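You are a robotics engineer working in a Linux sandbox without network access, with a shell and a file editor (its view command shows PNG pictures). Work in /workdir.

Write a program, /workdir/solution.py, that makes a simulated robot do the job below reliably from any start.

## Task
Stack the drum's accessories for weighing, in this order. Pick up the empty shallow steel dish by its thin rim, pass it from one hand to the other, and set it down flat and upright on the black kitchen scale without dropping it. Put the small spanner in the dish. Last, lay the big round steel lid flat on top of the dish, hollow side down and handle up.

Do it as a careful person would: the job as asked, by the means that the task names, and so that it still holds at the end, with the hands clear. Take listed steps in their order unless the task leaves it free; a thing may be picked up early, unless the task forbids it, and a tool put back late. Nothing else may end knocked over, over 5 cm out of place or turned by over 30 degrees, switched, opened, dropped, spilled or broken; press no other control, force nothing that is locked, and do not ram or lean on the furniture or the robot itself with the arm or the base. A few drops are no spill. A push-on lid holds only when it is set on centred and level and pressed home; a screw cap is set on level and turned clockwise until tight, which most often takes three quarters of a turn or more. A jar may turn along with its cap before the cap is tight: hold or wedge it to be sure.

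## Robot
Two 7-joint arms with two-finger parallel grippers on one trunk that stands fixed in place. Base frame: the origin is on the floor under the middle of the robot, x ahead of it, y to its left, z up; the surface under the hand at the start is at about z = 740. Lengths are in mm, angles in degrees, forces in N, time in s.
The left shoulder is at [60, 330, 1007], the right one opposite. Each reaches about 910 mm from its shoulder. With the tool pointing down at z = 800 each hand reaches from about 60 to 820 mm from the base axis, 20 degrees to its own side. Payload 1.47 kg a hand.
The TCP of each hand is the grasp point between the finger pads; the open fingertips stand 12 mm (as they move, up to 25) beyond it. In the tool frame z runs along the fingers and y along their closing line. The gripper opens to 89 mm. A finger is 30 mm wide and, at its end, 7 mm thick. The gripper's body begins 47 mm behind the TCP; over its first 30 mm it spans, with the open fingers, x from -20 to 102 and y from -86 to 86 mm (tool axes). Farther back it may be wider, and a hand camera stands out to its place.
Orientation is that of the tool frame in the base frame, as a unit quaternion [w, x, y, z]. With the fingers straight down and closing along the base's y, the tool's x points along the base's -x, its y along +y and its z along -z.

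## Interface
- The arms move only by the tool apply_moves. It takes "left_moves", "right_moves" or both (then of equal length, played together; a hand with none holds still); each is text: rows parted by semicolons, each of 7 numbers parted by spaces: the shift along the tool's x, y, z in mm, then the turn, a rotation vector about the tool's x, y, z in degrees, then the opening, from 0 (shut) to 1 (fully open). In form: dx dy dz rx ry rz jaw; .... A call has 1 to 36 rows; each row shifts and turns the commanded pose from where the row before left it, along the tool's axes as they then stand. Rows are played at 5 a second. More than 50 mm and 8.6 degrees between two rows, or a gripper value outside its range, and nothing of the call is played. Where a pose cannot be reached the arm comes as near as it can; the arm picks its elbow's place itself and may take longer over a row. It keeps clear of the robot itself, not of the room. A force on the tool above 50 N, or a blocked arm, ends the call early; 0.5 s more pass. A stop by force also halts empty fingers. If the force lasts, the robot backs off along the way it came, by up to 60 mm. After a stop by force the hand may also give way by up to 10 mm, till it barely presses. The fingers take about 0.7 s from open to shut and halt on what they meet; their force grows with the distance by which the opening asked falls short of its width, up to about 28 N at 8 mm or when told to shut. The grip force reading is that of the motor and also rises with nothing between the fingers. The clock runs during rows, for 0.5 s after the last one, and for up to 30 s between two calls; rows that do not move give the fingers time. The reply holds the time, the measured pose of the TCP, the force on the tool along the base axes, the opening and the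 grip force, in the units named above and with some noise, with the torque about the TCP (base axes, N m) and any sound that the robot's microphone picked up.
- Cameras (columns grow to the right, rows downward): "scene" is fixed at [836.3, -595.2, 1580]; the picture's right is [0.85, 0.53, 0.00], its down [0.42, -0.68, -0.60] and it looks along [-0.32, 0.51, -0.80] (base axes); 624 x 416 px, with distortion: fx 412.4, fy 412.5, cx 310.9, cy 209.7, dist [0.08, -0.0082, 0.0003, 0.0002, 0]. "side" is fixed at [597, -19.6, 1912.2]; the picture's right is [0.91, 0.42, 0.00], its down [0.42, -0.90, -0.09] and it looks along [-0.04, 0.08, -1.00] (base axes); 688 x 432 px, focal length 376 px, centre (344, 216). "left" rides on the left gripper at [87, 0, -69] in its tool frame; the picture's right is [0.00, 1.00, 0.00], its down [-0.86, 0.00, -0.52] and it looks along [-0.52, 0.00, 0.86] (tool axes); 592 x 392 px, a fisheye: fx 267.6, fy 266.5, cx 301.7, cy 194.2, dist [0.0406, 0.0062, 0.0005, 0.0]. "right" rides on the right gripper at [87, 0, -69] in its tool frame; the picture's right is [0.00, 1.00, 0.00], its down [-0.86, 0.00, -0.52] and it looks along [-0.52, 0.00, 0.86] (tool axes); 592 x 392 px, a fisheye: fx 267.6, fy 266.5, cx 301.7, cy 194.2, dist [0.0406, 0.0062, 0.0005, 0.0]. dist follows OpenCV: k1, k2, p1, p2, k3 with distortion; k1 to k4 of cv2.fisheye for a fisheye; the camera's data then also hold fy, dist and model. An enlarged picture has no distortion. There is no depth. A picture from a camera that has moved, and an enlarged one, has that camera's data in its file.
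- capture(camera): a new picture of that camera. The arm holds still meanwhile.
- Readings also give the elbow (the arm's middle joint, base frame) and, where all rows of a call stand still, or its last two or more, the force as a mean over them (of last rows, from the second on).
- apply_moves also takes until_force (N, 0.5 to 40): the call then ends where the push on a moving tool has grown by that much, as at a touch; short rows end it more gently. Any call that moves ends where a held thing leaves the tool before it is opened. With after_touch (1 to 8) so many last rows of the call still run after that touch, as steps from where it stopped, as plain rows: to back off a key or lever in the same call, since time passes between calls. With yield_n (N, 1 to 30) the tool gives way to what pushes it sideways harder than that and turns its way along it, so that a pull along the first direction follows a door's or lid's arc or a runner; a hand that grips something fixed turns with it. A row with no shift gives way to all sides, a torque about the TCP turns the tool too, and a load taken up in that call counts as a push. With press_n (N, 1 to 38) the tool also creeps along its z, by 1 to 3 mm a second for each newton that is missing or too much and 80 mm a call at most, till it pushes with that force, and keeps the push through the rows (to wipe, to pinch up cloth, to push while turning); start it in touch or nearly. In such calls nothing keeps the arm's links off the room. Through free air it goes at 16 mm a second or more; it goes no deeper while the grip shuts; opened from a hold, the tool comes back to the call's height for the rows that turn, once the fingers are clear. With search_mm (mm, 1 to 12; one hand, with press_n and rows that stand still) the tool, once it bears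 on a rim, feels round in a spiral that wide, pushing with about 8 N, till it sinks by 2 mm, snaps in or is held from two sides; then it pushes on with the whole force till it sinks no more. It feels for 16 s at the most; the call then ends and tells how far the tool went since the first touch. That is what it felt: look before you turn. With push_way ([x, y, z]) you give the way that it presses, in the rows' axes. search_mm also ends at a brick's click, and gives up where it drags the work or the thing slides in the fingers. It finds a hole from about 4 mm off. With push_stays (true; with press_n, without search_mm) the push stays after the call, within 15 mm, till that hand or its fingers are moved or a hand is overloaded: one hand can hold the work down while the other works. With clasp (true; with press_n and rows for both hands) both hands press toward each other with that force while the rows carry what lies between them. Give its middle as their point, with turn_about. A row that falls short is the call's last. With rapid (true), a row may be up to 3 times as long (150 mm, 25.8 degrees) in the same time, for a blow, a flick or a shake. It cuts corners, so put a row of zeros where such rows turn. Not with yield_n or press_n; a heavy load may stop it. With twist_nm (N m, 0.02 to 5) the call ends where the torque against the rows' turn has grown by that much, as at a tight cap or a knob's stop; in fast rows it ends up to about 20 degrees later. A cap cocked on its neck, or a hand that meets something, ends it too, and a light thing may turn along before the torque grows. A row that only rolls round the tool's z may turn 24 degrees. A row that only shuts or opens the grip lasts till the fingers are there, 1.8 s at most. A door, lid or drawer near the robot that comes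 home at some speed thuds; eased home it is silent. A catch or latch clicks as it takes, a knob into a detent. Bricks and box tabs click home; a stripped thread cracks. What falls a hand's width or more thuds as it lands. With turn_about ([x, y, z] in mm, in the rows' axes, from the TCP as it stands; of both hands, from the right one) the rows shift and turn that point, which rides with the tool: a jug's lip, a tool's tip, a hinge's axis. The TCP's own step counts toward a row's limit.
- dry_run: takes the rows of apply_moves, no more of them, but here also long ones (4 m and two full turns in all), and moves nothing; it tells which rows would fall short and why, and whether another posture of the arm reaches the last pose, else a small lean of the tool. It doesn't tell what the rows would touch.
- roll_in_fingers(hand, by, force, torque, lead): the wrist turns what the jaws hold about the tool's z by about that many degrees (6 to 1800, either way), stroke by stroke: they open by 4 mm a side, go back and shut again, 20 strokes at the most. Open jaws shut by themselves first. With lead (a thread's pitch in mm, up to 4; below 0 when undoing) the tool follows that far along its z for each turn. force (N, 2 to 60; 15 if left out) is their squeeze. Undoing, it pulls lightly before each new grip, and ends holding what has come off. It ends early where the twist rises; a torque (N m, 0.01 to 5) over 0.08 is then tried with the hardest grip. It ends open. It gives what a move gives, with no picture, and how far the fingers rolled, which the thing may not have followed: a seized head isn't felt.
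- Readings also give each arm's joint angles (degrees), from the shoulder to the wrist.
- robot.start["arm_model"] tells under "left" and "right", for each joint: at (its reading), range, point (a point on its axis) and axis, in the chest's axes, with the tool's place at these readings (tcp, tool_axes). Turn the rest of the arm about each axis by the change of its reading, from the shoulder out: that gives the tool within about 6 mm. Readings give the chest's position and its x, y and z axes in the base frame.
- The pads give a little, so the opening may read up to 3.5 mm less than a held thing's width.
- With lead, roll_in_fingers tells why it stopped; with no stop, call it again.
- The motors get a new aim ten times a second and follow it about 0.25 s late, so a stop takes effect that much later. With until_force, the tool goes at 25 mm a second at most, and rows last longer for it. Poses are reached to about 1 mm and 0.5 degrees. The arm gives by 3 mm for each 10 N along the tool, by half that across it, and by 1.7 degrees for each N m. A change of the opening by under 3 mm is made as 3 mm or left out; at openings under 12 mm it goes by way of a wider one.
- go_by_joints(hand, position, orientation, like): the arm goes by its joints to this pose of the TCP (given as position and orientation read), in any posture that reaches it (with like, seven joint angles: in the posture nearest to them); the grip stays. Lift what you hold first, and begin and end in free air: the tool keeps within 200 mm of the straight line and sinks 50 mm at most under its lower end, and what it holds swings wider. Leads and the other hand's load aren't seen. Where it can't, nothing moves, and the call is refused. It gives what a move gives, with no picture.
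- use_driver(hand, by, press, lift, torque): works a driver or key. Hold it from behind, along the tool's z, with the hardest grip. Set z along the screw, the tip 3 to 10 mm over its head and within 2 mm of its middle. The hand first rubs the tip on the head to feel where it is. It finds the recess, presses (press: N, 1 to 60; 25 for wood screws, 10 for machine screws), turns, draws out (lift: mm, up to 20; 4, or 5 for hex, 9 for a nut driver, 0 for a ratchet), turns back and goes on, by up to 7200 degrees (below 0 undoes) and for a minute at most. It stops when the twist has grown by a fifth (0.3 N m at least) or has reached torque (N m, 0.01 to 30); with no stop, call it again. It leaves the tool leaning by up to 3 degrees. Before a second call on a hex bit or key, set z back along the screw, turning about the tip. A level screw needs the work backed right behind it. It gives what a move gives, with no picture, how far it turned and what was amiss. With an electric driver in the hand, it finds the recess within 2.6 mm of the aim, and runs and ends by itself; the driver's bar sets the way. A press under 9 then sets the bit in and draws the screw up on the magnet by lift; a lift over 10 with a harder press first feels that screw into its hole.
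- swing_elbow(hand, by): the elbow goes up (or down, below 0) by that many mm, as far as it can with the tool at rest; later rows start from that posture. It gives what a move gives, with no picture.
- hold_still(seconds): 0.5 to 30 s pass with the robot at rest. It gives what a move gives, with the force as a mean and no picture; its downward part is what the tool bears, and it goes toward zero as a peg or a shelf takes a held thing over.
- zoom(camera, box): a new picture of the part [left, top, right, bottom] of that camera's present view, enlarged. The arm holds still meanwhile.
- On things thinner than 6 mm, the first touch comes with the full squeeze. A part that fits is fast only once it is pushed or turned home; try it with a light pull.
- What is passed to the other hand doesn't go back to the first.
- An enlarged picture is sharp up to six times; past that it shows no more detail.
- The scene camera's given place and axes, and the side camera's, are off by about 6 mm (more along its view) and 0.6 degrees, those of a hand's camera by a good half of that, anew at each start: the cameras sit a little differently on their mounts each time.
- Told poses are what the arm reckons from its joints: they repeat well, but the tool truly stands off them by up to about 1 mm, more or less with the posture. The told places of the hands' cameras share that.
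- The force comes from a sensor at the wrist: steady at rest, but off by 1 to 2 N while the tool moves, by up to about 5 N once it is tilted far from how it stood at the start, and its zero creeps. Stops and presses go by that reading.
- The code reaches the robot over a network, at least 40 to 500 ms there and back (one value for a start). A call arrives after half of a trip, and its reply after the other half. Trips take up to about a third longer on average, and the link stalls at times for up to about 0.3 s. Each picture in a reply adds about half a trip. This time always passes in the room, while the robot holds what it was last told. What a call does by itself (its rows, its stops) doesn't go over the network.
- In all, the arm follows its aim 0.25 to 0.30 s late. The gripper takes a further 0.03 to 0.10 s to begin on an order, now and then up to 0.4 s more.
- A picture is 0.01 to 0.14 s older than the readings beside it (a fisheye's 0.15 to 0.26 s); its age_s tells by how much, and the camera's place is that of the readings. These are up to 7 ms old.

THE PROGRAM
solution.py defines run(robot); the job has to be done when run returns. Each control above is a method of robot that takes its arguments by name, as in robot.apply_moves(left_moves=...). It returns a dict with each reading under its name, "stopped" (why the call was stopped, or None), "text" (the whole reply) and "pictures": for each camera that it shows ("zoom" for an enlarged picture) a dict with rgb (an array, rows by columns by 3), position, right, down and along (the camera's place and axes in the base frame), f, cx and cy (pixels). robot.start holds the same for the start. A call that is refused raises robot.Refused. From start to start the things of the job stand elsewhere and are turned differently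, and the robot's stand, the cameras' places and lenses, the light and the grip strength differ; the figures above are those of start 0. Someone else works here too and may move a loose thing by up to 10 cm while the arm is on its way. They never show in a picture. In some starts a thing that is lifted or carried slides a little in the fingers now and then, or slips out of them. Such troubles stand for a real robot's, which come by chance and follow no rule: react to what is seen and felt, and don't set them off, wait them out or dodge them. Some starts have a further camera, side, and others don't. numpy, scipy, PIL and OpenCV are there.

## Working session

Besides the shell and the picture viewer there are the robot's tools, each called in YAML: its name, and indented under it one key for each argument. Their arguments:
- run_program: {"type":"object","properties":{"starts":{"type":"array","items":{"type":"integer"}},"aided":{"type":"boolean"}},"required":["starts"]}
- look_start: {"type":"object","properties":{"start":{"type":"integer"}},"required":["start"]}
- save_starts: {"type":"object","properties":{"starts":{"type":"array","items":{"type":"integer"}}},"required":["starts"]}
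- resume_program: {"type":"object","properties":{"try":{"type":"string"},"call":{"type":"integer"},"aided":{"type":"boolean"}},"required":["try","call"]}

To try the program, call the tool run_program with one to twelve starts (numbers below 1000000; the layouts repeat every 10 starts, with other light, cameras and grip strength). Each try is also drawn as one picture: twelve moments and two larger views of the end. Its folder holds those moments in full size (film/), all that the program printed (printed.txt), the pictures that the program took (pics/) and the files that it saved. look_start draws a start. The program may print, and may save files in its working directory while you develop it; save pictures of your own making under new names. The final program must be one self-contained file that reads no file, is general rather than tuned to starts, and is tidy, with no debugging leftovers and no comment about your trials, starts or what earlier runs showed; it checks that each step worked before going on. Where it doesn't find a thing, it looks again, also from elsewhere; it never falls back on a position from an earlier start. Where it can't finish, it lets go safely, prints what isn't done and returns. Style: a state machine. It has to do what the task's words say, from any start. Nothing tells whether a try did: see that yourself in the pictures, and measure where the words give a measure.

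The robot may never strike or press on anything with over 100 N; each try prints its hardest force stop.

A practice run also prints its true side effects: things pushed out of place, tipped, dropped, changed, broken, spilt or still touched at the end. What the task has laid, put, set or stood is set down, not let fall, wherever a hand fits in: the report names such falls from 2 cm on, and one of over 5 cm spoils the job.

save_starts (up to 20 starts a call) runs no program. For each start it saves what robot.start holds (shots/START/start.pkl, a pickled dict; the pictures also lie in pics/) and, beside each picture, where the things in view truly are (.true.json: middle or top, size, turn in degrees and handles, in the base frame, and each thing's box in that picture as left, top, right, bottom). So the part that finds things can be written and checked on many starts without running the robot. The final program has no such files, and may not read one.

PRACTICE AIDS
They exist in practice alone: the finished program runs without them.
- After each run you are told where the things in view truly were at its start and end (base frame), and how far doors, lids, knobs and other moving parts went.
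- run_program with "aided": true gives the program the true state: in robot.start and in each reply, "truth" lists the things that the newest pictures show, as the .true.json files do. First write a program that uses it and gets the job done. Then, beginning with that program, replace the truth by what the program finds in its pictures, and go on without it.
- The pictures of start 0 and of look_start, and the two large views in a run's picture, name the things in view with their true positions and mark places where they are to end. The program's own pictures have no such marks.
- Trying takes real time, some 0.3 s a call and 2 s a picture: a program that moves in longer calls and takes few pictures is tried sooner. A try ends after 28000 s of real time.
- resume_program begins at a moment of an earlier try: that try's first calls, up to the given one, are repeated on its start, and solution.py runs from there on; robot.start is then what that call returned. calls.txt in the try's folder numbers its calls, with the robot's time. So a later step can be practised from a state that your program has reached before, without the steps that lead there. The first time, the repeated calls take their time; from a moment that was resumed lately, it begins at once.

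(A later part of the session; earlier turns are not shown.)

```bash
cd /workdir; mkdir -p dev; cat > dev/montage.py <<'E'
import sys,cv2,numpy as np
def montage(files,cols,out,scale=1.0,labels=True):
    ims=[cv2.imread(f) if isinstance(f,str) else f for f in files]
    h=max(i.shape[0] for i in ims); w=max(i.shape[1] for i in ims)
    rows=(len(ims)+cols-1)//cols
    M=np.zeros((rows*h,cols*w,3),np.uint8)
    for k,i in enumerate(ims):
        if i.ndim==2: i=cv2.cvtColor(i,cv2.COLOR_GRAY2BGR)
        r,c=divmod(k,cols); M[r*h:r*h+i.shape[0],c*w:c*w+i.shape[1]]=i
        if labels and isinstance(files[k],str): cv2.putText(M,files[k][-32:],(c*w+3,r*h+14),0,0.5,(0,255,255),1)
    if scale!=1: M=cv2.resize(M,None,fx=scale,fy=scale,interpolation=cv2.INTER_AREA)
    cv2.imwrite(out,M)
if __name__=='__main__':
    montage(sys.argv[4:],int(sys.argv[2]),sys.argv[1],float(sys.argv[3]))
E
python3 dev/montage.py dev/m_scene.png 3 1 shots/{1,2,3,4,5,6,7,8,9}/pics/000_scene.png
python3 dev/montage.py dev/m_right.png 3 1 shots/{1,2,3,4,5,6,7,8,9}/pics/000_right.png
python3 dev/montage.py dev/m_side.png 3 0.9 shots/{1,2,3,4,5,6,7,8,9}/pics/000_side.png
```

```text
(no output)
```

View /workdir/dev/m_scene.png

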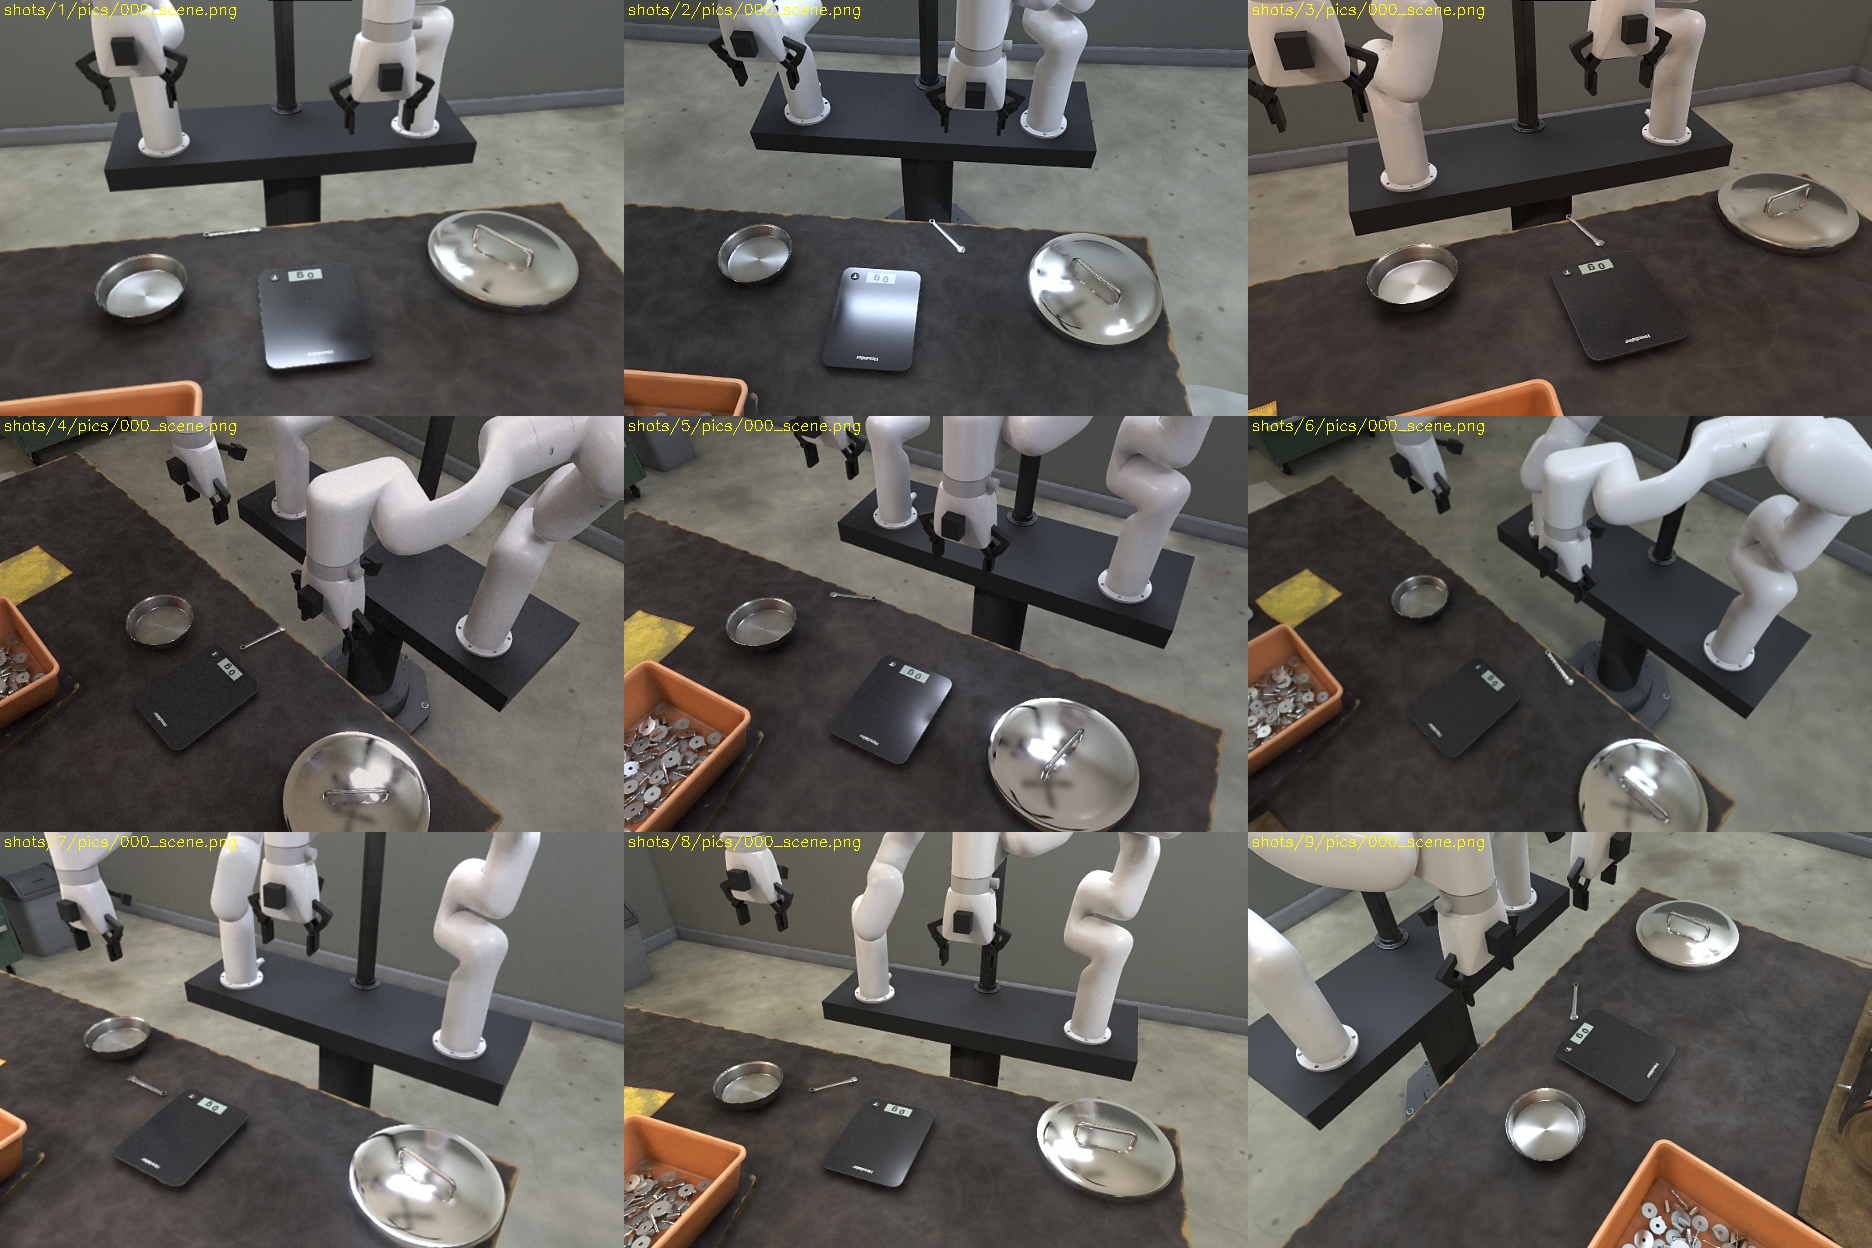

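View /workdir/dev/m_right.png

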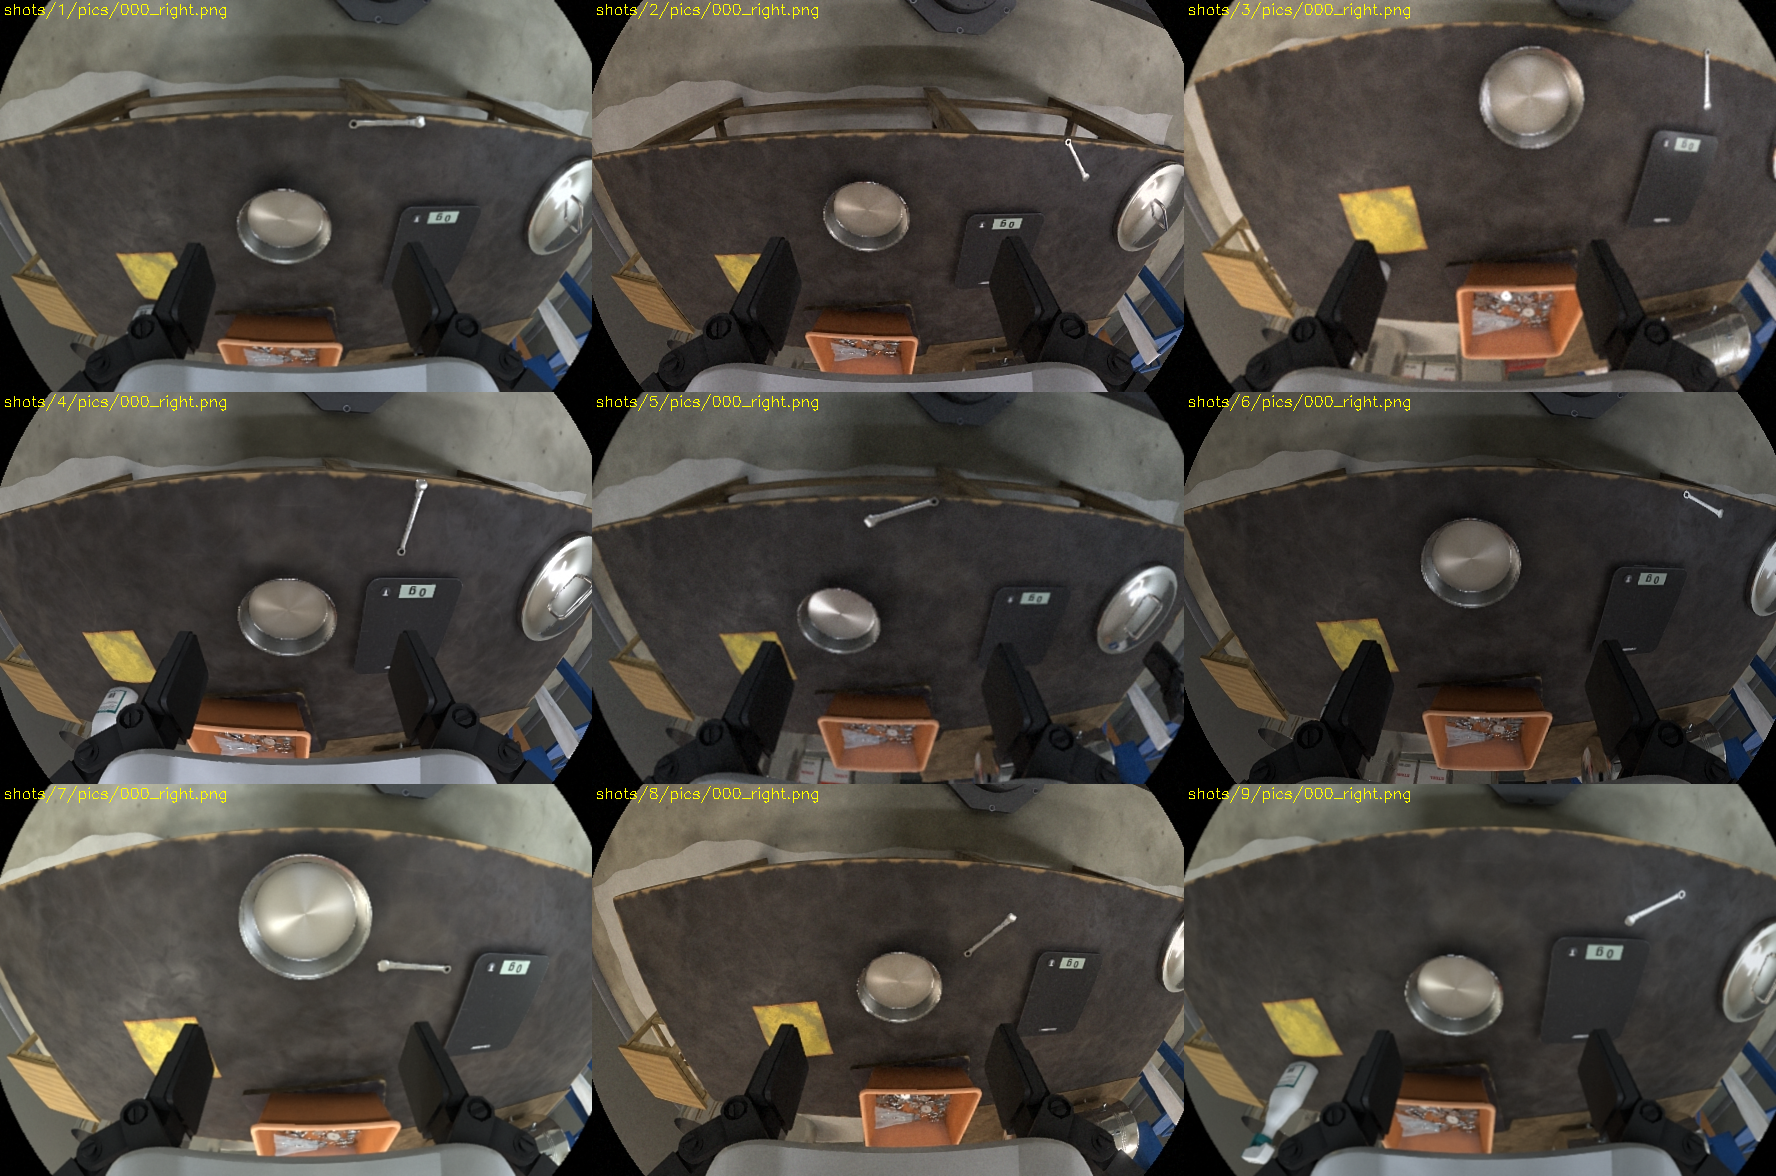

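View /workdir/dev/m_side.png

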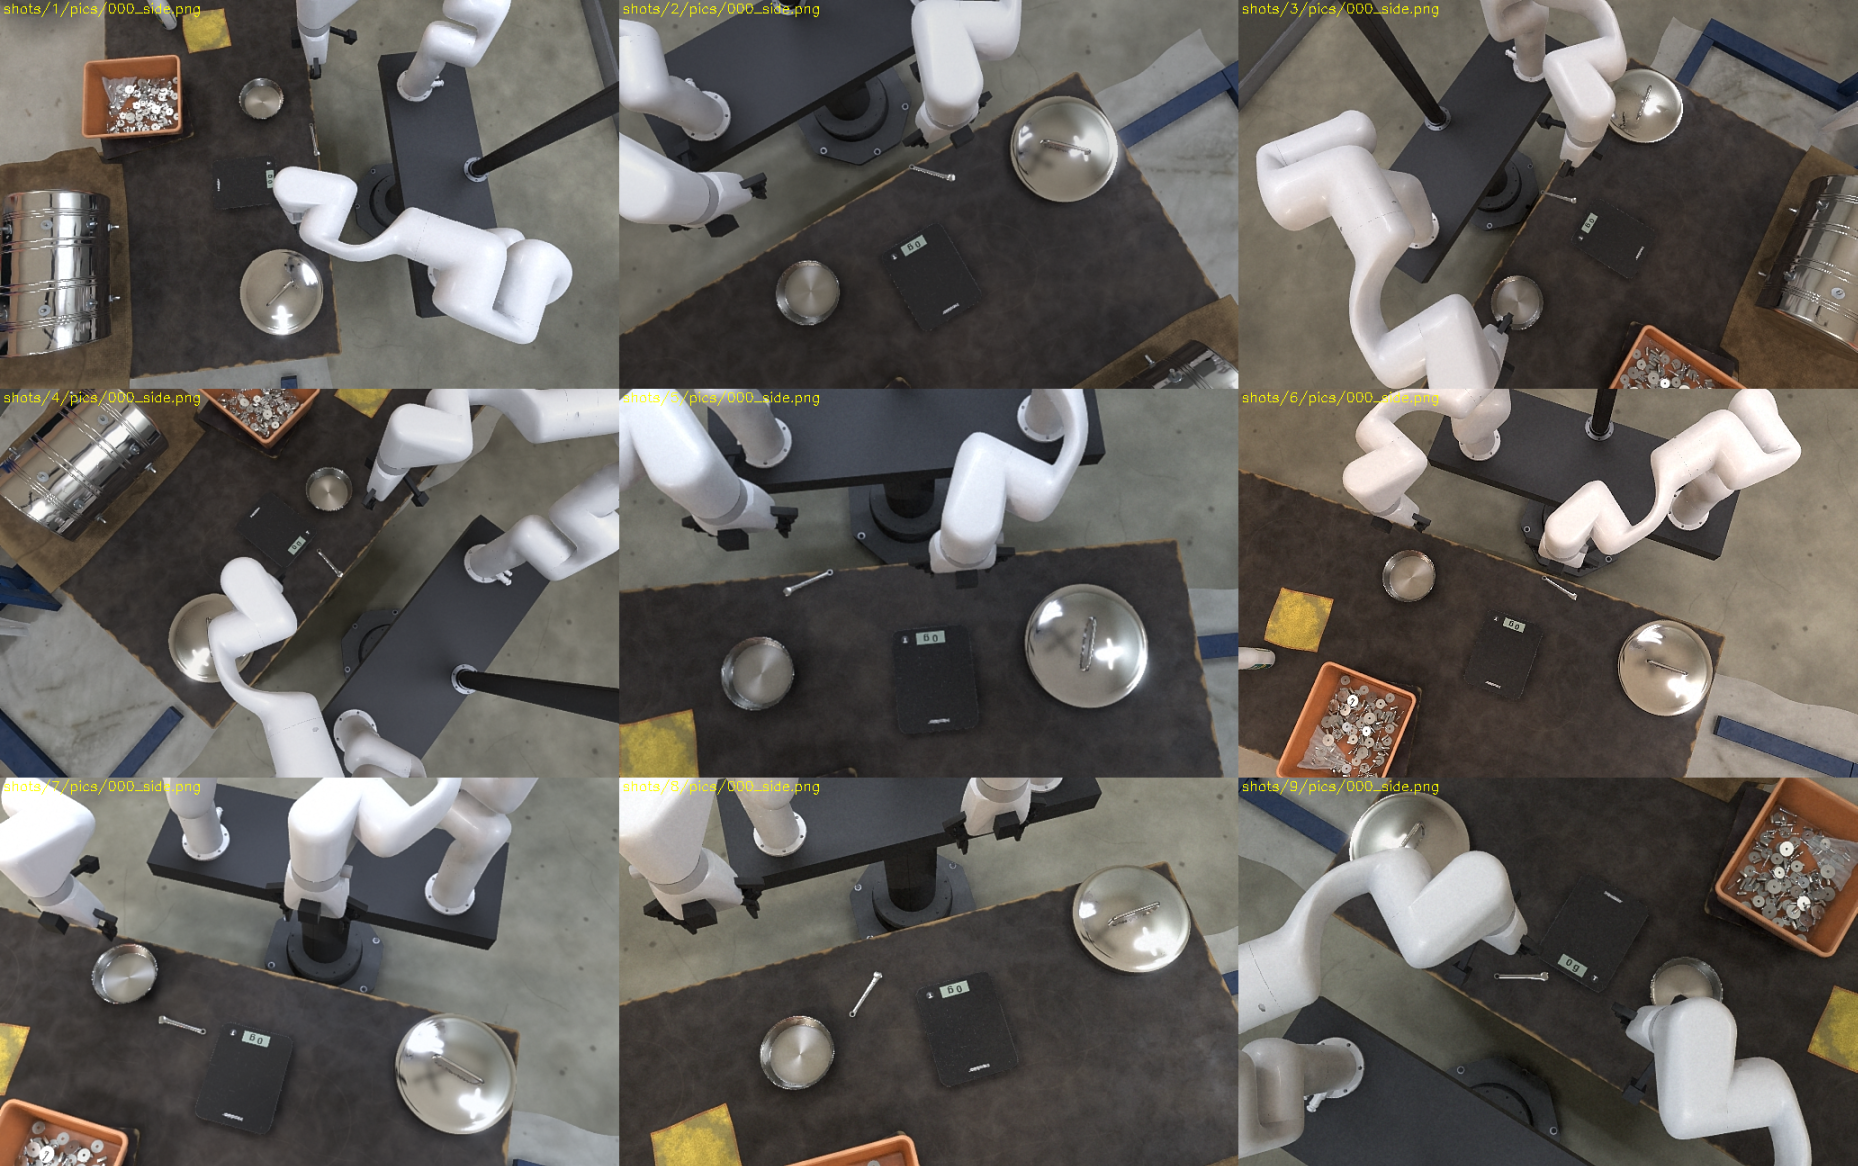

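```bash
cd /workdir; cat > dev/lib0.py <<'E'
import numpy as np, cv2, pickle, time
from scipy.spatial.transform import Rotation as Rot
def quat_R(q): return Rot.from_quat([q[1],q[2],q[3],q[0]]).as_matrix()
def down(yaw=0.0):
    return Rot.from_euler('z',yaw,degrees=True).as_matrix()@np.diag([-1.,1,-1])
class Bot:
    def __init__(s,robot):
        s.r=robot; s.last=robot.start; s.jaw={h:min(1,s.last[h+'_gripper_width']/88.8) for h in('left','right')}; s.n=0
    def pose(s,h): return np.array(s.last[h+'_position'],float),quat_R(s.last[h+'_orientation'])
    def rows(s,h,p1,R1,jaw,n):
        p,R=s.pose(h); rv=Rot.from_matrix(R.T@R1).as_rotvec()/n; d=(np.array(p1)-p)/n; out=[]
        for i in range(n):
            out.append(list(R.T@d)+list(np.degrees(rv))+[jaw]); R=R@Rot.from_rotvec(rv).as_matrix()
        return out
    def count(s,h,p1,R1,step,turn=8):
        p,R=s.pose(h)
        return int(max(1,np.ceil(np.linalg.norm(np.array(p1)-p)/step),np.ceil(np.degrees(Rot.from_matrix(R.T@R1).magnitude())/turn)))
    def txt(s,rows): return '; '.join(' '.join('%.3f'%v for v in r) for r in rows)
    def move(s,step=35,hold=0,dry=False,**kw):
        t={h:kw.pop(h) for h in('left','right') if h in kw}
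        n=min(36-hold,max(s.count(h,v[0],v[1],step) for h,v in t.items()))
        a={}
        for h,v in t.items():
            j=v[2] if len(v)>2 else s.jaw[h]
            if not dry: s.jaw[h]=j
            a[h+'_moves']=s.txt(s.rows(h,v[0],v[1],j,n)+[[0]*6+[j]]*hold)
        if dry: return s.r.dry_run(**a)
        s.last=s.r.apply_moves(**a,**kw); return s.last
    def grip(s,h,j,n=3):
        s.jaw[h]=j; s.last=s.r.apply_moves(**{h+'_moves':s.txt([[0]*6+[j]]*n)}); return s.last
    def save(s,name,rep):
        pickle.dump(rep,open(name+'.pkl','wb'))
    def show(s,tag,h):
        L=s.last; print(tag,h,'t',L['clock'],L[h+'_position'],L[h+'_orientation'],'F',L[h+'_force'],'T',L[h+'_wrist_torque'],'w',L[h+'_gripper_width'],'gf',L[h+'_gripper_force'],'q',L[h+'_joint angles'],'stop',L['stopped'])
def project(pic,P):
    P=np.asarray(P,float)-pic['position']; x=P@pic['right'];y=P@pic['down'];z=P@pic['along']
    m=pic.get('model'); d=pic.get('dist')
    if m=='fisheye':
        r=np.hypot(x,y)+1e-9; t=np.arctan2(r,z); td=t*(1+d[0]*t**2+d[1]*t**4+d[2]*t**6+d[3]*t**8); u=x/r*td; v=y/r*td
    else:
        u=x/z;v=y/z
        if d is not None:
            r2=u*u+v*v;k=1+d[0]*r2+d[1]*r2**2+d[4]*r2**3
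            u,v=u*k+2*d[2]*u*v+d[3]*(r2+2*u*u),v*k+d[2]*(r2+2*v*v)+2*d[3]*u*v
    return np.stack([pic['f']*u+pic['cx'],pic.get('fy',pic['f'])*v+pic['cy']],-1)
def truth(rep,name):
    T=rep.get('truth'); 
    if T is None: return None
    T=T['things'] if isinstance(T,dict) else T
    for t in T:
        if t['name']==name: return t
E
cat dev/lib0.py > solution.py; cat >> solution.py <<'E'
def run(robot):
    b=Bot(robot); S=robot.start
    print([a for a in dir(robot) if not a.startswith('_')])
    print(S['truth'])
    dish=np.array(truth(S,'steel parts dish')['centre']); lid=np.array(truth(S,'drum lid')['centre']); sp=np.array(truth(S,'spanner')['centre']); sc=np.array(truth(S,'kitchen scale')['centre'])
    for n,c,w in(('dish',dish,60),('lid',lid,60),('sp',sp,50),('sc',sc,70)):
        u,v=project(S['pictures']['scene'],c)
        r=robot.zoom(camera='scene',box=[int(u-w),int(v-w*2/3),int(u+w),int(v+w*2/3)]); b.save('z_'+n,r)
        print(r['text']); print({k:(v.shape if k=='rgb' else v) for k,v in r['pictures']['zoom'].items()})
    t=time.time()
    r=b.move(right=([dish[0],dish[1],900],down(0),1),left=([lid[0]-30,lid[1],930],down(0),1))
    print(time.time()-t); print(r['text']); print(list(r),list(r['pictures'])); b.save('m1',r)
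    for h in('left','right'):
        r=robot.capture(camera=h); b.save('c_'+h,r); print(r['text'])
        r=robot.zoom(camera=h,box=[150,40,450,240]); b.save('zz_'+h,r);print({k:(v.shape if k=='rgb' else v) for k,v in r['pictures']['zoom'].items()})
    r=b.move(right=([dish[0]-170,dish[1],790],down(0),1),left=([lid[0]-200,lid[1],830],down(0),1))
    for h in('left','right'):
        r=robot.capture(camera=h); b.save('c2_'+h,r)
    Ry=Rot.from_euler('y',-40,degrees=True).as_matrix()
    print(b.move(right=([dish[0]-130,dish[1],830],Ry@down(0),1),dry=True)['text'])
    print(robot.hold_still(seconds=0.5)['text'])
E
```

```text
(no output)
```

run_program:
  starts: [0]
  aided: true

```text
start 0: the program ran to its end; ended at 8 s after 14 calls; force stops 0; side effects: dish was dragged, not carried; picture: runs/002_start0/film.png
truly, at the start (base frame, mm): steel parts dish middle [619.0, -304.0, 761.0], turned -60.0 degrees; kitchen scale pan top [708.0, 10.0, 758.0], turned -90.0 degrees; spanner middle [542.0, 94.0, 743.0], turned 80.0 degrees; drum lid middle [569.0, 398.0, 772.0], turned -120.0 degrees; kitchen scale tare button middle [604.0, -45.0, 759.0], slid to -0.0 (shut 0.0, open 2.0); kitchen scale middle [690.0, 10.0, 749.0], turned -90.0 degrees
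truly, at the end (base frame, mm): steel parts dish middle [671.0, -298.0, 761.0], turned -60.0 degrees; kitchen scale pan top [708.0, 10.0, 758.0], turned -90.0 degrees; spanner middle [542.0, 94.0, 743.0], turned 80.0 degrees; drum lid middle [569.0, 398.0, 772.0], turned -120.0 degrees; kitchen scale tare button middle [604.0, -45.0, 759.0], slid to -0.0 (shut 0.0, open 2.0); kitchen scale middle [690.0, 10.0, 749.0], turned -90.0 degrees; polishing cloth middle [793.0, -582.0, 741.0], its own corners [[704.0, -510.0, 742.0], [721.0, -667.0, 741.0], [878.0, -652.0, 741.0], [861.0, -496.0, 741.0]], 100% lying open
truly, parts that move: kitchen scale tare button slides from 0 (shut) to 2 (open) mm: -0 at the start, -0 to -0 on the way, -0 at the end
ft_gripper_force: 0.1
left_joint angles: [99.6, -19.7, -101.6, 116.6, -22.2, 61.2, -171.6]
left_elbow: [129.0, 429.0, 1279.0]
right_position: [618.6, -304.1, 899.9]
right_orientation: [0.002, 0.001, 1.0, -0.001]
right_force: [-0.1, 0.0, 0.0]
right_wrist_torque: [0.01, -0.01, 0.0]
right_gripper_width: 88.8
right_gripper_force: 0.1
right_joint angles: [133.3, -35.3, -119.2, 100.0, -33.9, 65.2, -155.2]
right_elbow: [223.8, -437.0, 1231.0]
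left joints allow a turn about the tool's z of: [30.0, -360.0]
right joints allow a turn about the tool's z of: [350.0, -30.0]
chest position: [0.0, 0.0, 1006.9]
chest axes: [[1.0, 0.0, 0.0], [0.0, 1.0, 0.0], [0.0, 0.0, 1.0]]
['stopped', 'text', 'clock', 'left_position', 'left_orientation', 'left_force', 'left_wrist_torque', 'left_gripper_width', 'left_gripper_force', 'left_joint angles', 'left_elbow', 'right_position', 'right_orientation', 'right_force', 'right_wrist_torque', 'right_gripper_width', 'right_gripper_force', 'right_joint angles', 'right_elbow', "left joints allow a turn about the tool's z of", "right joints allow a turn about the tool's z of", 'chest position', 'chest axes', 'truth', 'pictures'] []
taken
{'position': array([453.7, 396.4, 999.8]), 'right': array([ 1.7e-03,  1.0e+00, -4.0e-04]), 'down': array([ 0.8561, -0.0012,  0.5168]), 'along': array([ 0.5168, -0.0013, -0.8561]), 'f': 426.4, 'cx': 300.0, 'cy': 408.0, 'age_s': 0.189, 'rgb': (592, 592, 3)}
taken
{'position': array([ 531.3, -303.7,  969.2]), 'right': array([ 0.0034,  1.    , -0.002 ]), 'down': array([ 0.8547, -0.0018,  0.5191]), 'along': array([ 0.5191, -0.0035, -0.8547]), 'f': 426.4, 'cx': 300.0, 'cy': 408.0, 'age_s': 0.188, 'rgb': (592, 592, 3)}
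every row is in reach
clock: 8.0
left_position: [368.5, 399.2, 829.7]
left_orientation: [0.0, 0.0, 1.0, 0.0]
left_force: [0.2, -0.1, -0.1]
left_mean force: [0.07, 0.01, -0.09]
left_wrist_torque: [0.02, 0.04, 0.01]
left_gripper_width: 88.8
left_gripper_force: 0.0
left_joint angles: [51.8, -36.3, -68.3, 155.3, -45.8, 50.1, -158.5]
left_elbow: [1.1, 484.1, 1255.0]
right_position: [449.7, -304.1, 790.8]
right_orientation: [-0.001, 0.002, 1.0, 0.002]
right_force: [0.2, 0.2, 0.1]
right_mean force: [0.13, 0.1, 0.12]
right_wrist_torque: [-0.02, 0.02, -0.01]
right_gripper_width: 88.8
right_gripper_force: 0.2
right_joint angles: [107.3, -19.0, -106.4, 143.6, -32.2, 35.4, -152.6]
right_elbow: [141.1, -419.0, 1278.9]
chest position: [0.0, 0.0, 1006.9]
chest axes: [[1.0, 0.0, 0.0], [0.0, 1.0, 0.0], [0.0, 0.0, 1.0]]
```

```bash
cd /workdir/runs/002_start0; ls -R .; cat calls.txt | cut -c1-200; head -c 5000 printed.txt; cd /workdir; python3 dev/montage.py dev/m.png 4 0.8 runs/002_start0/pics/*zoom*.png
```

```text
.:
c2_left.pkl
c2_right.pkl
c_left.pkl
c_right.pkl
calls.txt
film
film.png
m1.pkl
pics
printed.txt
solution.py
z_dish.pkl
z_lid.pkl
z_sc.pkl
z_sp.pkl
zz_left.pkl
zz_right.pkl

./film:
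00_0s.png
01_0s.png
02_0s.png
03_7s.png
04_7s.png
05_7s.png
06_7s.png
07_7s.png
08_7s.png
09_8s.png
10_8s.png
11_8s.png

./pics:
000_left.json
000_left.png
000_right.json
000_right.png
000_scene.json
000_scene.png
000_side.json
000_side.png
001_zoom.json
001_zoom.png
002_zoom.json
002_zoom.png
003_zoom.json
003_zoom.png
004_zoom.json
004_zoom.png
006_left.json
006_left.png
007_zoom.json
007_zoom.png
008_right.json
008_right.png
009_zoom.json
009_zoom.png
012_left.json
012_left.png
013_right.json
013_right.png
1 0.1 s zoom
2 0.2 s zoom
3 0.3 s zoom
4 0.4 s zoom
5 3.6 s apply_moves
6 3.7 s capture
7 3.8 s zoom
8 3.9 s capture
9 4.0 s zoom
10 6.6 s apply_moves
11 6.7 s capture
12 6.8 s capture
13 6.9 s dry_run
14 8.0 s hold_still
['Refused', 'start']
[{'name': 'steel parts dish', 'centre': [619.0, -304.0, 761.0], 'size': [150.0, 146.0, 42.0], 'yaw': -60.0, 'tilt': 0, 'foot_top_z': [740.0, 782.0]}, {'name': 'kitchen scale pan', 'top': [708.0, 10.0, 758.0], 'size': [146.0, 140.0], 'yaw': -90.0}, {'name': 'spanner', 'centre': [542.0, 94.0, 743.0], 'size': [118.0, 18.0, 6.0], 'yaw': 80.0, 'tilt': 1, 'foot_top_z': [739.0, 746.0], 'handles': [[543.0, 94.0, 743.0]]}, {'name': 'drum lid', 'centre': [569.0, 398.0, 772.0], 'size': [274.0, 274.0, 65.0], 'yaw': -120.0, 'tilt': 0, 'foot_top_z': [740.0, 805.0], 'handles': [[569.0, 398.0, 798.0]]}, {'name': 'kitchen scale tare button', 'centre': [604.0, -45.0, 759.0], 'handles': [[604.0, -45.0, 761.0]], 'moves': 'slides', 'axis': [0.0, 0.0, -1.0], 'now': -0.0, 'shut_open': [0.0, 2.0]}, {'name': 'kitchen scale', 'centre': [690.0, 10.0, 749.0], 'size': [170.0, 220.0, 18.0], 'yaw': -90.0, 'tilt': 0, 'foot_top_z': [740.0, 758.0]}]
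5.22 times; it has an f, cx and cy of its own
{'position': array([ 836.3, -595.2, 1580. ]), 'right': array([0.8496, 0.5275, 0.    ]), 'down': array([ 0.422 , -0.6797, -0.6   ]), 'along': array([-0.3165,  0.5098, -0.8   ]), 'f': 2152.3, 'cx': 389.3, 'cy': -286.7, 'age_s': 0.112, 'rgb': (414, 624, 3)}
5.21 times; it has an f, cx and cy of its own
{'position': array([ 836.3, -595.2, 1580. ]), 'right': array([0.8496, 0.5275, 0.    ]), 'down': array([ 0.422 , -0.6797, -0.6   ]), 'along': array([-0.3165,  0.5098, -0.8   ]), 'f': 2147.8, 'cx': -197.9, 'cy': 735.9, 'age_s': 0.112, 'rgb': (414, 624, 3)}
6.20 times; it has an f, cx and cy of its own
{'position': array([ 836.3, -595.2, 1580. ]), 'right': array([0.8496, 0.5275, 0.    ]), 'down': array([ 0.422 , -0.6797, -0.6   ]), 'along': array([-0.3165,  0.5098, -0.8   ]), 'f': 2555.3, 'cx': 58.6, 'cy': 418.2, 'age_s': 0.122, 'rgb': (414, 624, 3)}
4.46 times; it has an f, cx and cy of its own
{'position': array([ 836.3, -595.2, 1580. ]), 'right': array([0.8496, 0.5275, 0.    ]), 'down': array([ 0.422 , -0.6797, -0.6   ]), 'along': array([-0.3165,  0.5098, -0.8   ]), 'f': 1838.1, 'cx': -32.7, 'cy': 163.3, 'age_s': 0.123, 'rgb': (414, 624, 3)}
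2.4370851516723633
clock: 3.6
left_position: [539.3, 397.4, 930.0]
left_orientation: [0.0, 0.0, 1.0, 0.0]
left_force: [0.0, 0.0, 0.1]
left_wrist_torque: [-0.01, 0.0, 0.0]
left_gripper_width: 88.8
left_gripper_force: 0.1
left_joint angles: [99.6, -19.7, -101.6, 116.6, -22.2, 61.2, -171.6]
left_elbow: [129.0, 429.0, 1279.0]
right_position: [618.6, -304.1, 899.9]
right_orientation: [0.002, 0.001, 1.0, -0.001]
right_force: [-0.1, 0.0, 0.0]
right_wrist_torque: [0.01, -0.01, 0.0]
right_gripper_width: 88.8
right_gripper_force: 0.1
right_joint angles: [133.3, -35.3, -119.2, 100.0, -33.9, 65.2, -155.2]
right_elbow: [223.8, -437.0, 1231.0]
left joints allow a turn about the tool's z of: [30.0, -360.0]
right joints allow a turn about the tool's z of: [350.0, -30.0]
chest position: [0.0, 0.0, 1006.9]
chest axes: [[1.0, 0.0, 0.0], [0.0, 1.0, 0.0], [0.0, 0.0, 1.0]]
['stopped', 'text', 'clock', 'left_position', 'left_orientation', 'left_force', 'left_wrist_torque', 'left_gripper_width', 'left_gripper_force', 'left_joint angles', 'left_elbow', 'right_position', 'right_orientation', 'right_force', 'right_wrist_torque', 'right_gripper_width', 'right_gripper_force', 'right_joint angles', 'right_elbow', "left joints allow a turn about the tool's z of", "right joints allow a turn about the tool's z of", 'chest position', 'chest axes', 'truth', 'pictures'] []
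taken
{'position': array([453.7, 396.4, 999.8]), 'right': array([ 1.7e-03,  1.0e+00, -4.0e-04]), 'down': array([ 0.8561, -0.0012,  0.5168]), 'along': array([ 0.5168, -0.0013, -0.8561]), 'f': 426.4, 'cx': 300.0, 'cy': 408.0, 'age_s': 0.189, 'rgb': (592, 592, 3)}
taken
{'position': array([ 531.3, -303.7,  969.2]), 'right': array([ 0.0034,  1.    , -0.002 ]), 'down': array([ 0.8547, -0.0018,  0.5191]), 'along': array([ 0.5191, -0.0035, -0.8547]), 'f': 426.4, 'cx': 300.0, 'cy': 408.0, 'age_s': 0.188, 'rgb': (592, 592, 3)}
every row is in reach
clock: 8.0
left_position: [368.5, 399.2, 829.7]
left_orientation: [0.0, 0.0, 1.0, 0.0]
left_force: [0.2, -0.1, -0.1]
left_mean force: [0.07, 0.01, -0.09]
left_wrist_torque: [0.02, 0.04, 0.01]
left_gripper_width: 88.8
left_gripper_force: 0.0
left_joint angles: [51.8, -36.3, -68.3, 155.3, -45.8, 50.1, -158.5]
left_elbow: [1.1, 484.1, 1255.0]
right_position: [449.7, -304.1, 790.8]
right_orientation: [-0.001, 0.002, 1.0, 0.002]
right_force: [0.2, 0.2, 0.1]
right_mean force: [0.13, 0.1, 0.12]
right_wrist_torque: [-0.02, 0.02, -0.01]
right_gripper_width: 88.8
right_gripper_force: 0.2
right_joint angles: [107.3, -19.0, -106.4, 143.6, -32.2, 35.4, -152.6]
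right_elbow: [141.1, -419.0, 1278.9]
chest position: [0.0, 0.0, 1006.9]
chest axes: [[1.0, 0.0, 0.0], [0.0, 1.0, 0.0], [0.0, 0.0, 1.0]]
```

View /workdir/runs/002_start0/film.png

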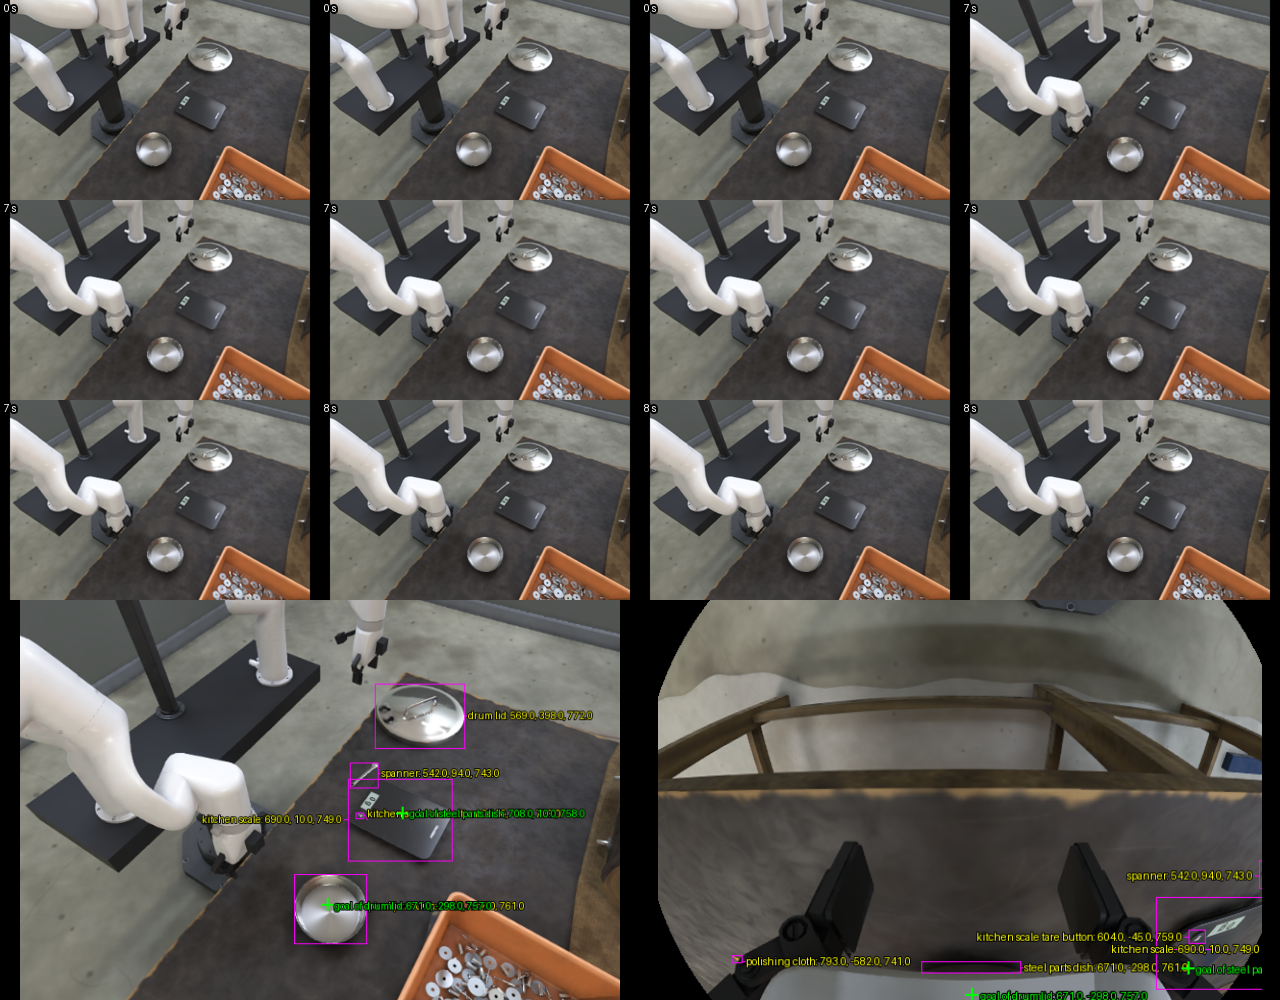

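View /workdir/dev/m.png

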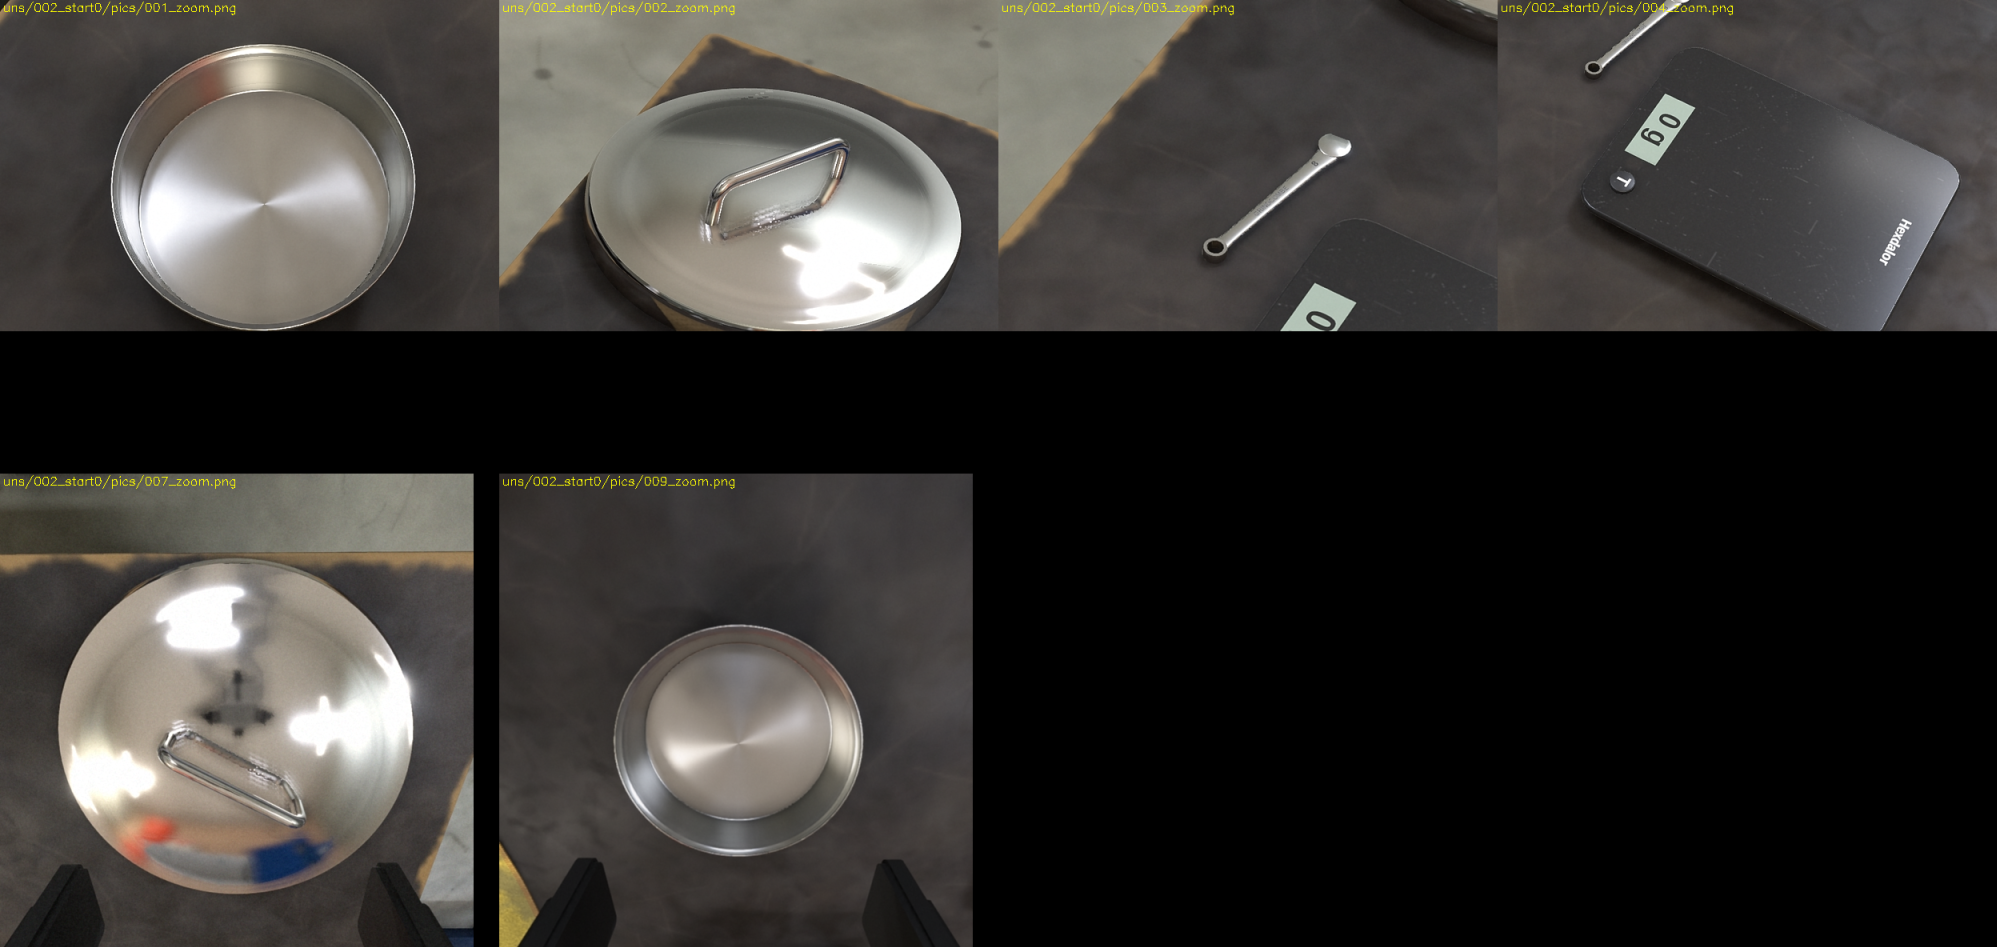

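```bash
cd /workdir; python3 -c "
import pickle
for n in ['z_sc','m1','c_right','c2_right']:
    r=pickle.load(open(f'runs/002_start0/{n}.pkl','rb')); print(n,list(r),[t['centre'] for t in r['truth'] if 'dish' in t['name']])
"; python3 dev/montage.py dev/m2.png 2 1 runs/002_start0/pics/{006_left,008_right,012_left,013_right}.png
```

```text
z_sc ['stopped', 'text', '4.46 times; it has an f, cx and cy of its own', 'truth', 'pictures'] [[619.0, -304.0, 761.0]]
m1 ['stopped', 'text', 'clock', 'left_position', 'left_orientation', 'left_force', 'left_wrist_torque', 'left_gripper_width', 'left_gripper_force', 'left_joint angles', 'left_elbow', 'right_position', 'right_orientation', 'right_force', 'right_wrist_torque', 'right_gripper_width', 'right_gripper_force', 'right_joint angles', 'right_elbow', "left joints allow a turn about the tool's z of", "right joints allow a turn about the tool's z of", 'chest position', 'chest axes', 'truth', 'pictures'] [[619.0, -304.0, 761.0]]
c_right ['stopped', 'text', 'taken', 'truth', 'pictures'] [[619.0, -304.0, 761.0]]
c2_right ['stopped', 'text', 'taken', 'truth', 'pictures'] [[671.0, -298.0, 761.0]]
```

View /workdir/dev/m2.png

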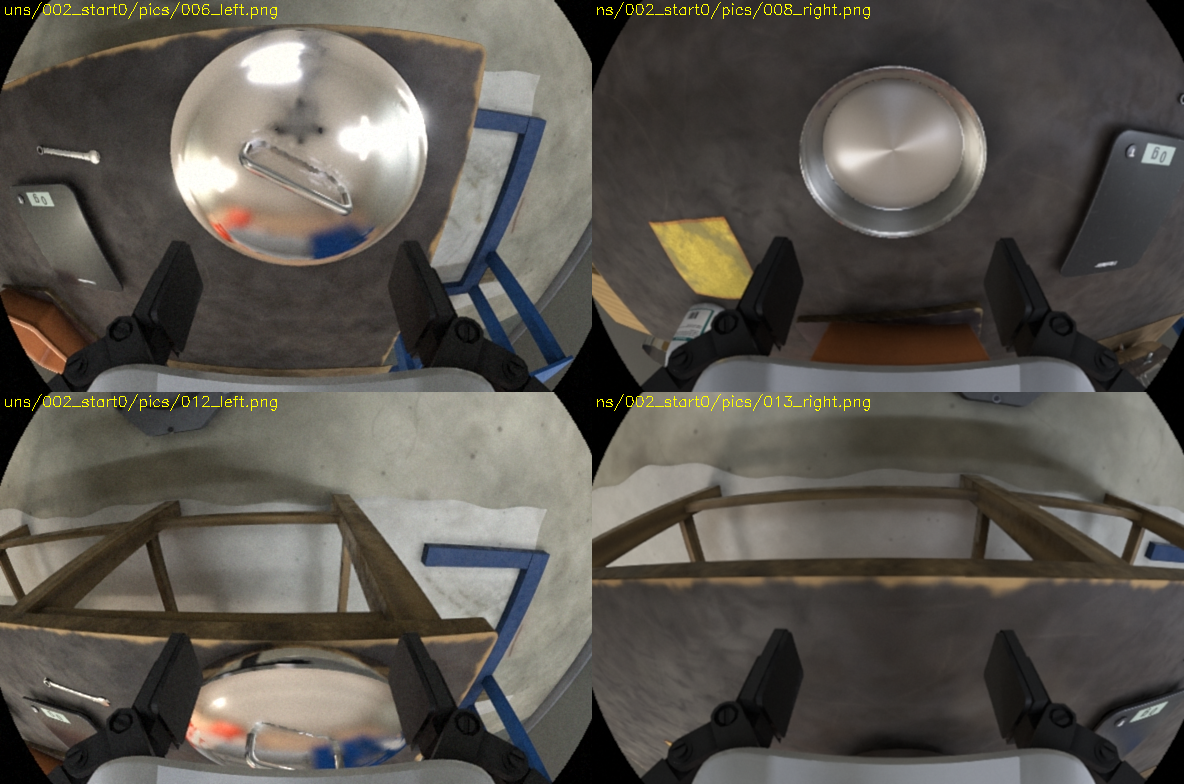

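```bash
cd /workdir; cat > dev/geo.py <<'E'
import sys; sys.path.insert(0,'dev')
from lib0 import *
from montage import montage
def load(n,run='runs/002_start0'):
    r=pickle.load(open(f'{run}/{n}.pkl','rb')); return list(r['pictures'].values())[0]
def rect(pic,c,half,z,res=0.5):
    a=np.arange(-half,half+1e-6,res); X,Y=np.meshgrid(c[0]+a,c[1]-a)
    uv=project(pic,np.stack([X,Y,np.full_like(X,z)],-1)).astype(np.float32)
    im=cv2.remap(np.ascontiguousarray(pic['rgb'][...,::-1]),uv[...,0],uv[...,1],cv2.INTER_CUBIC)
    n=len(a)
    for k in range(-int(half)//10*10,int(half)+1,10):
        p=int((k+half)/res); L=12 if k%50==0 else 5
        cv2.line(im,(p,n//2-L),(p,n//2+L),(0,255,0),1); cv2.line(im,(n//2-L,p),(n//2+L,p),(0,255,0),1)
    return im
if __name__=='__main__':
    ims=[rect(load('zz_right'),(619,-304),90,782,0.3),rect(load('zz_right'),(619,-304),90,741,0.3),rect(load('z_sp'),(542,94),75,744,0.25),
     rect(load('z_sc'),(690,10),150,758),rect(load('zz_left'),(569,398),150,755),rect(load('zz_left'),(569,398),75,799,0.25)]
    montage(ims,3,'dev/m.png')
E
python3 dev/geo.py
```

```text
(no output)
```

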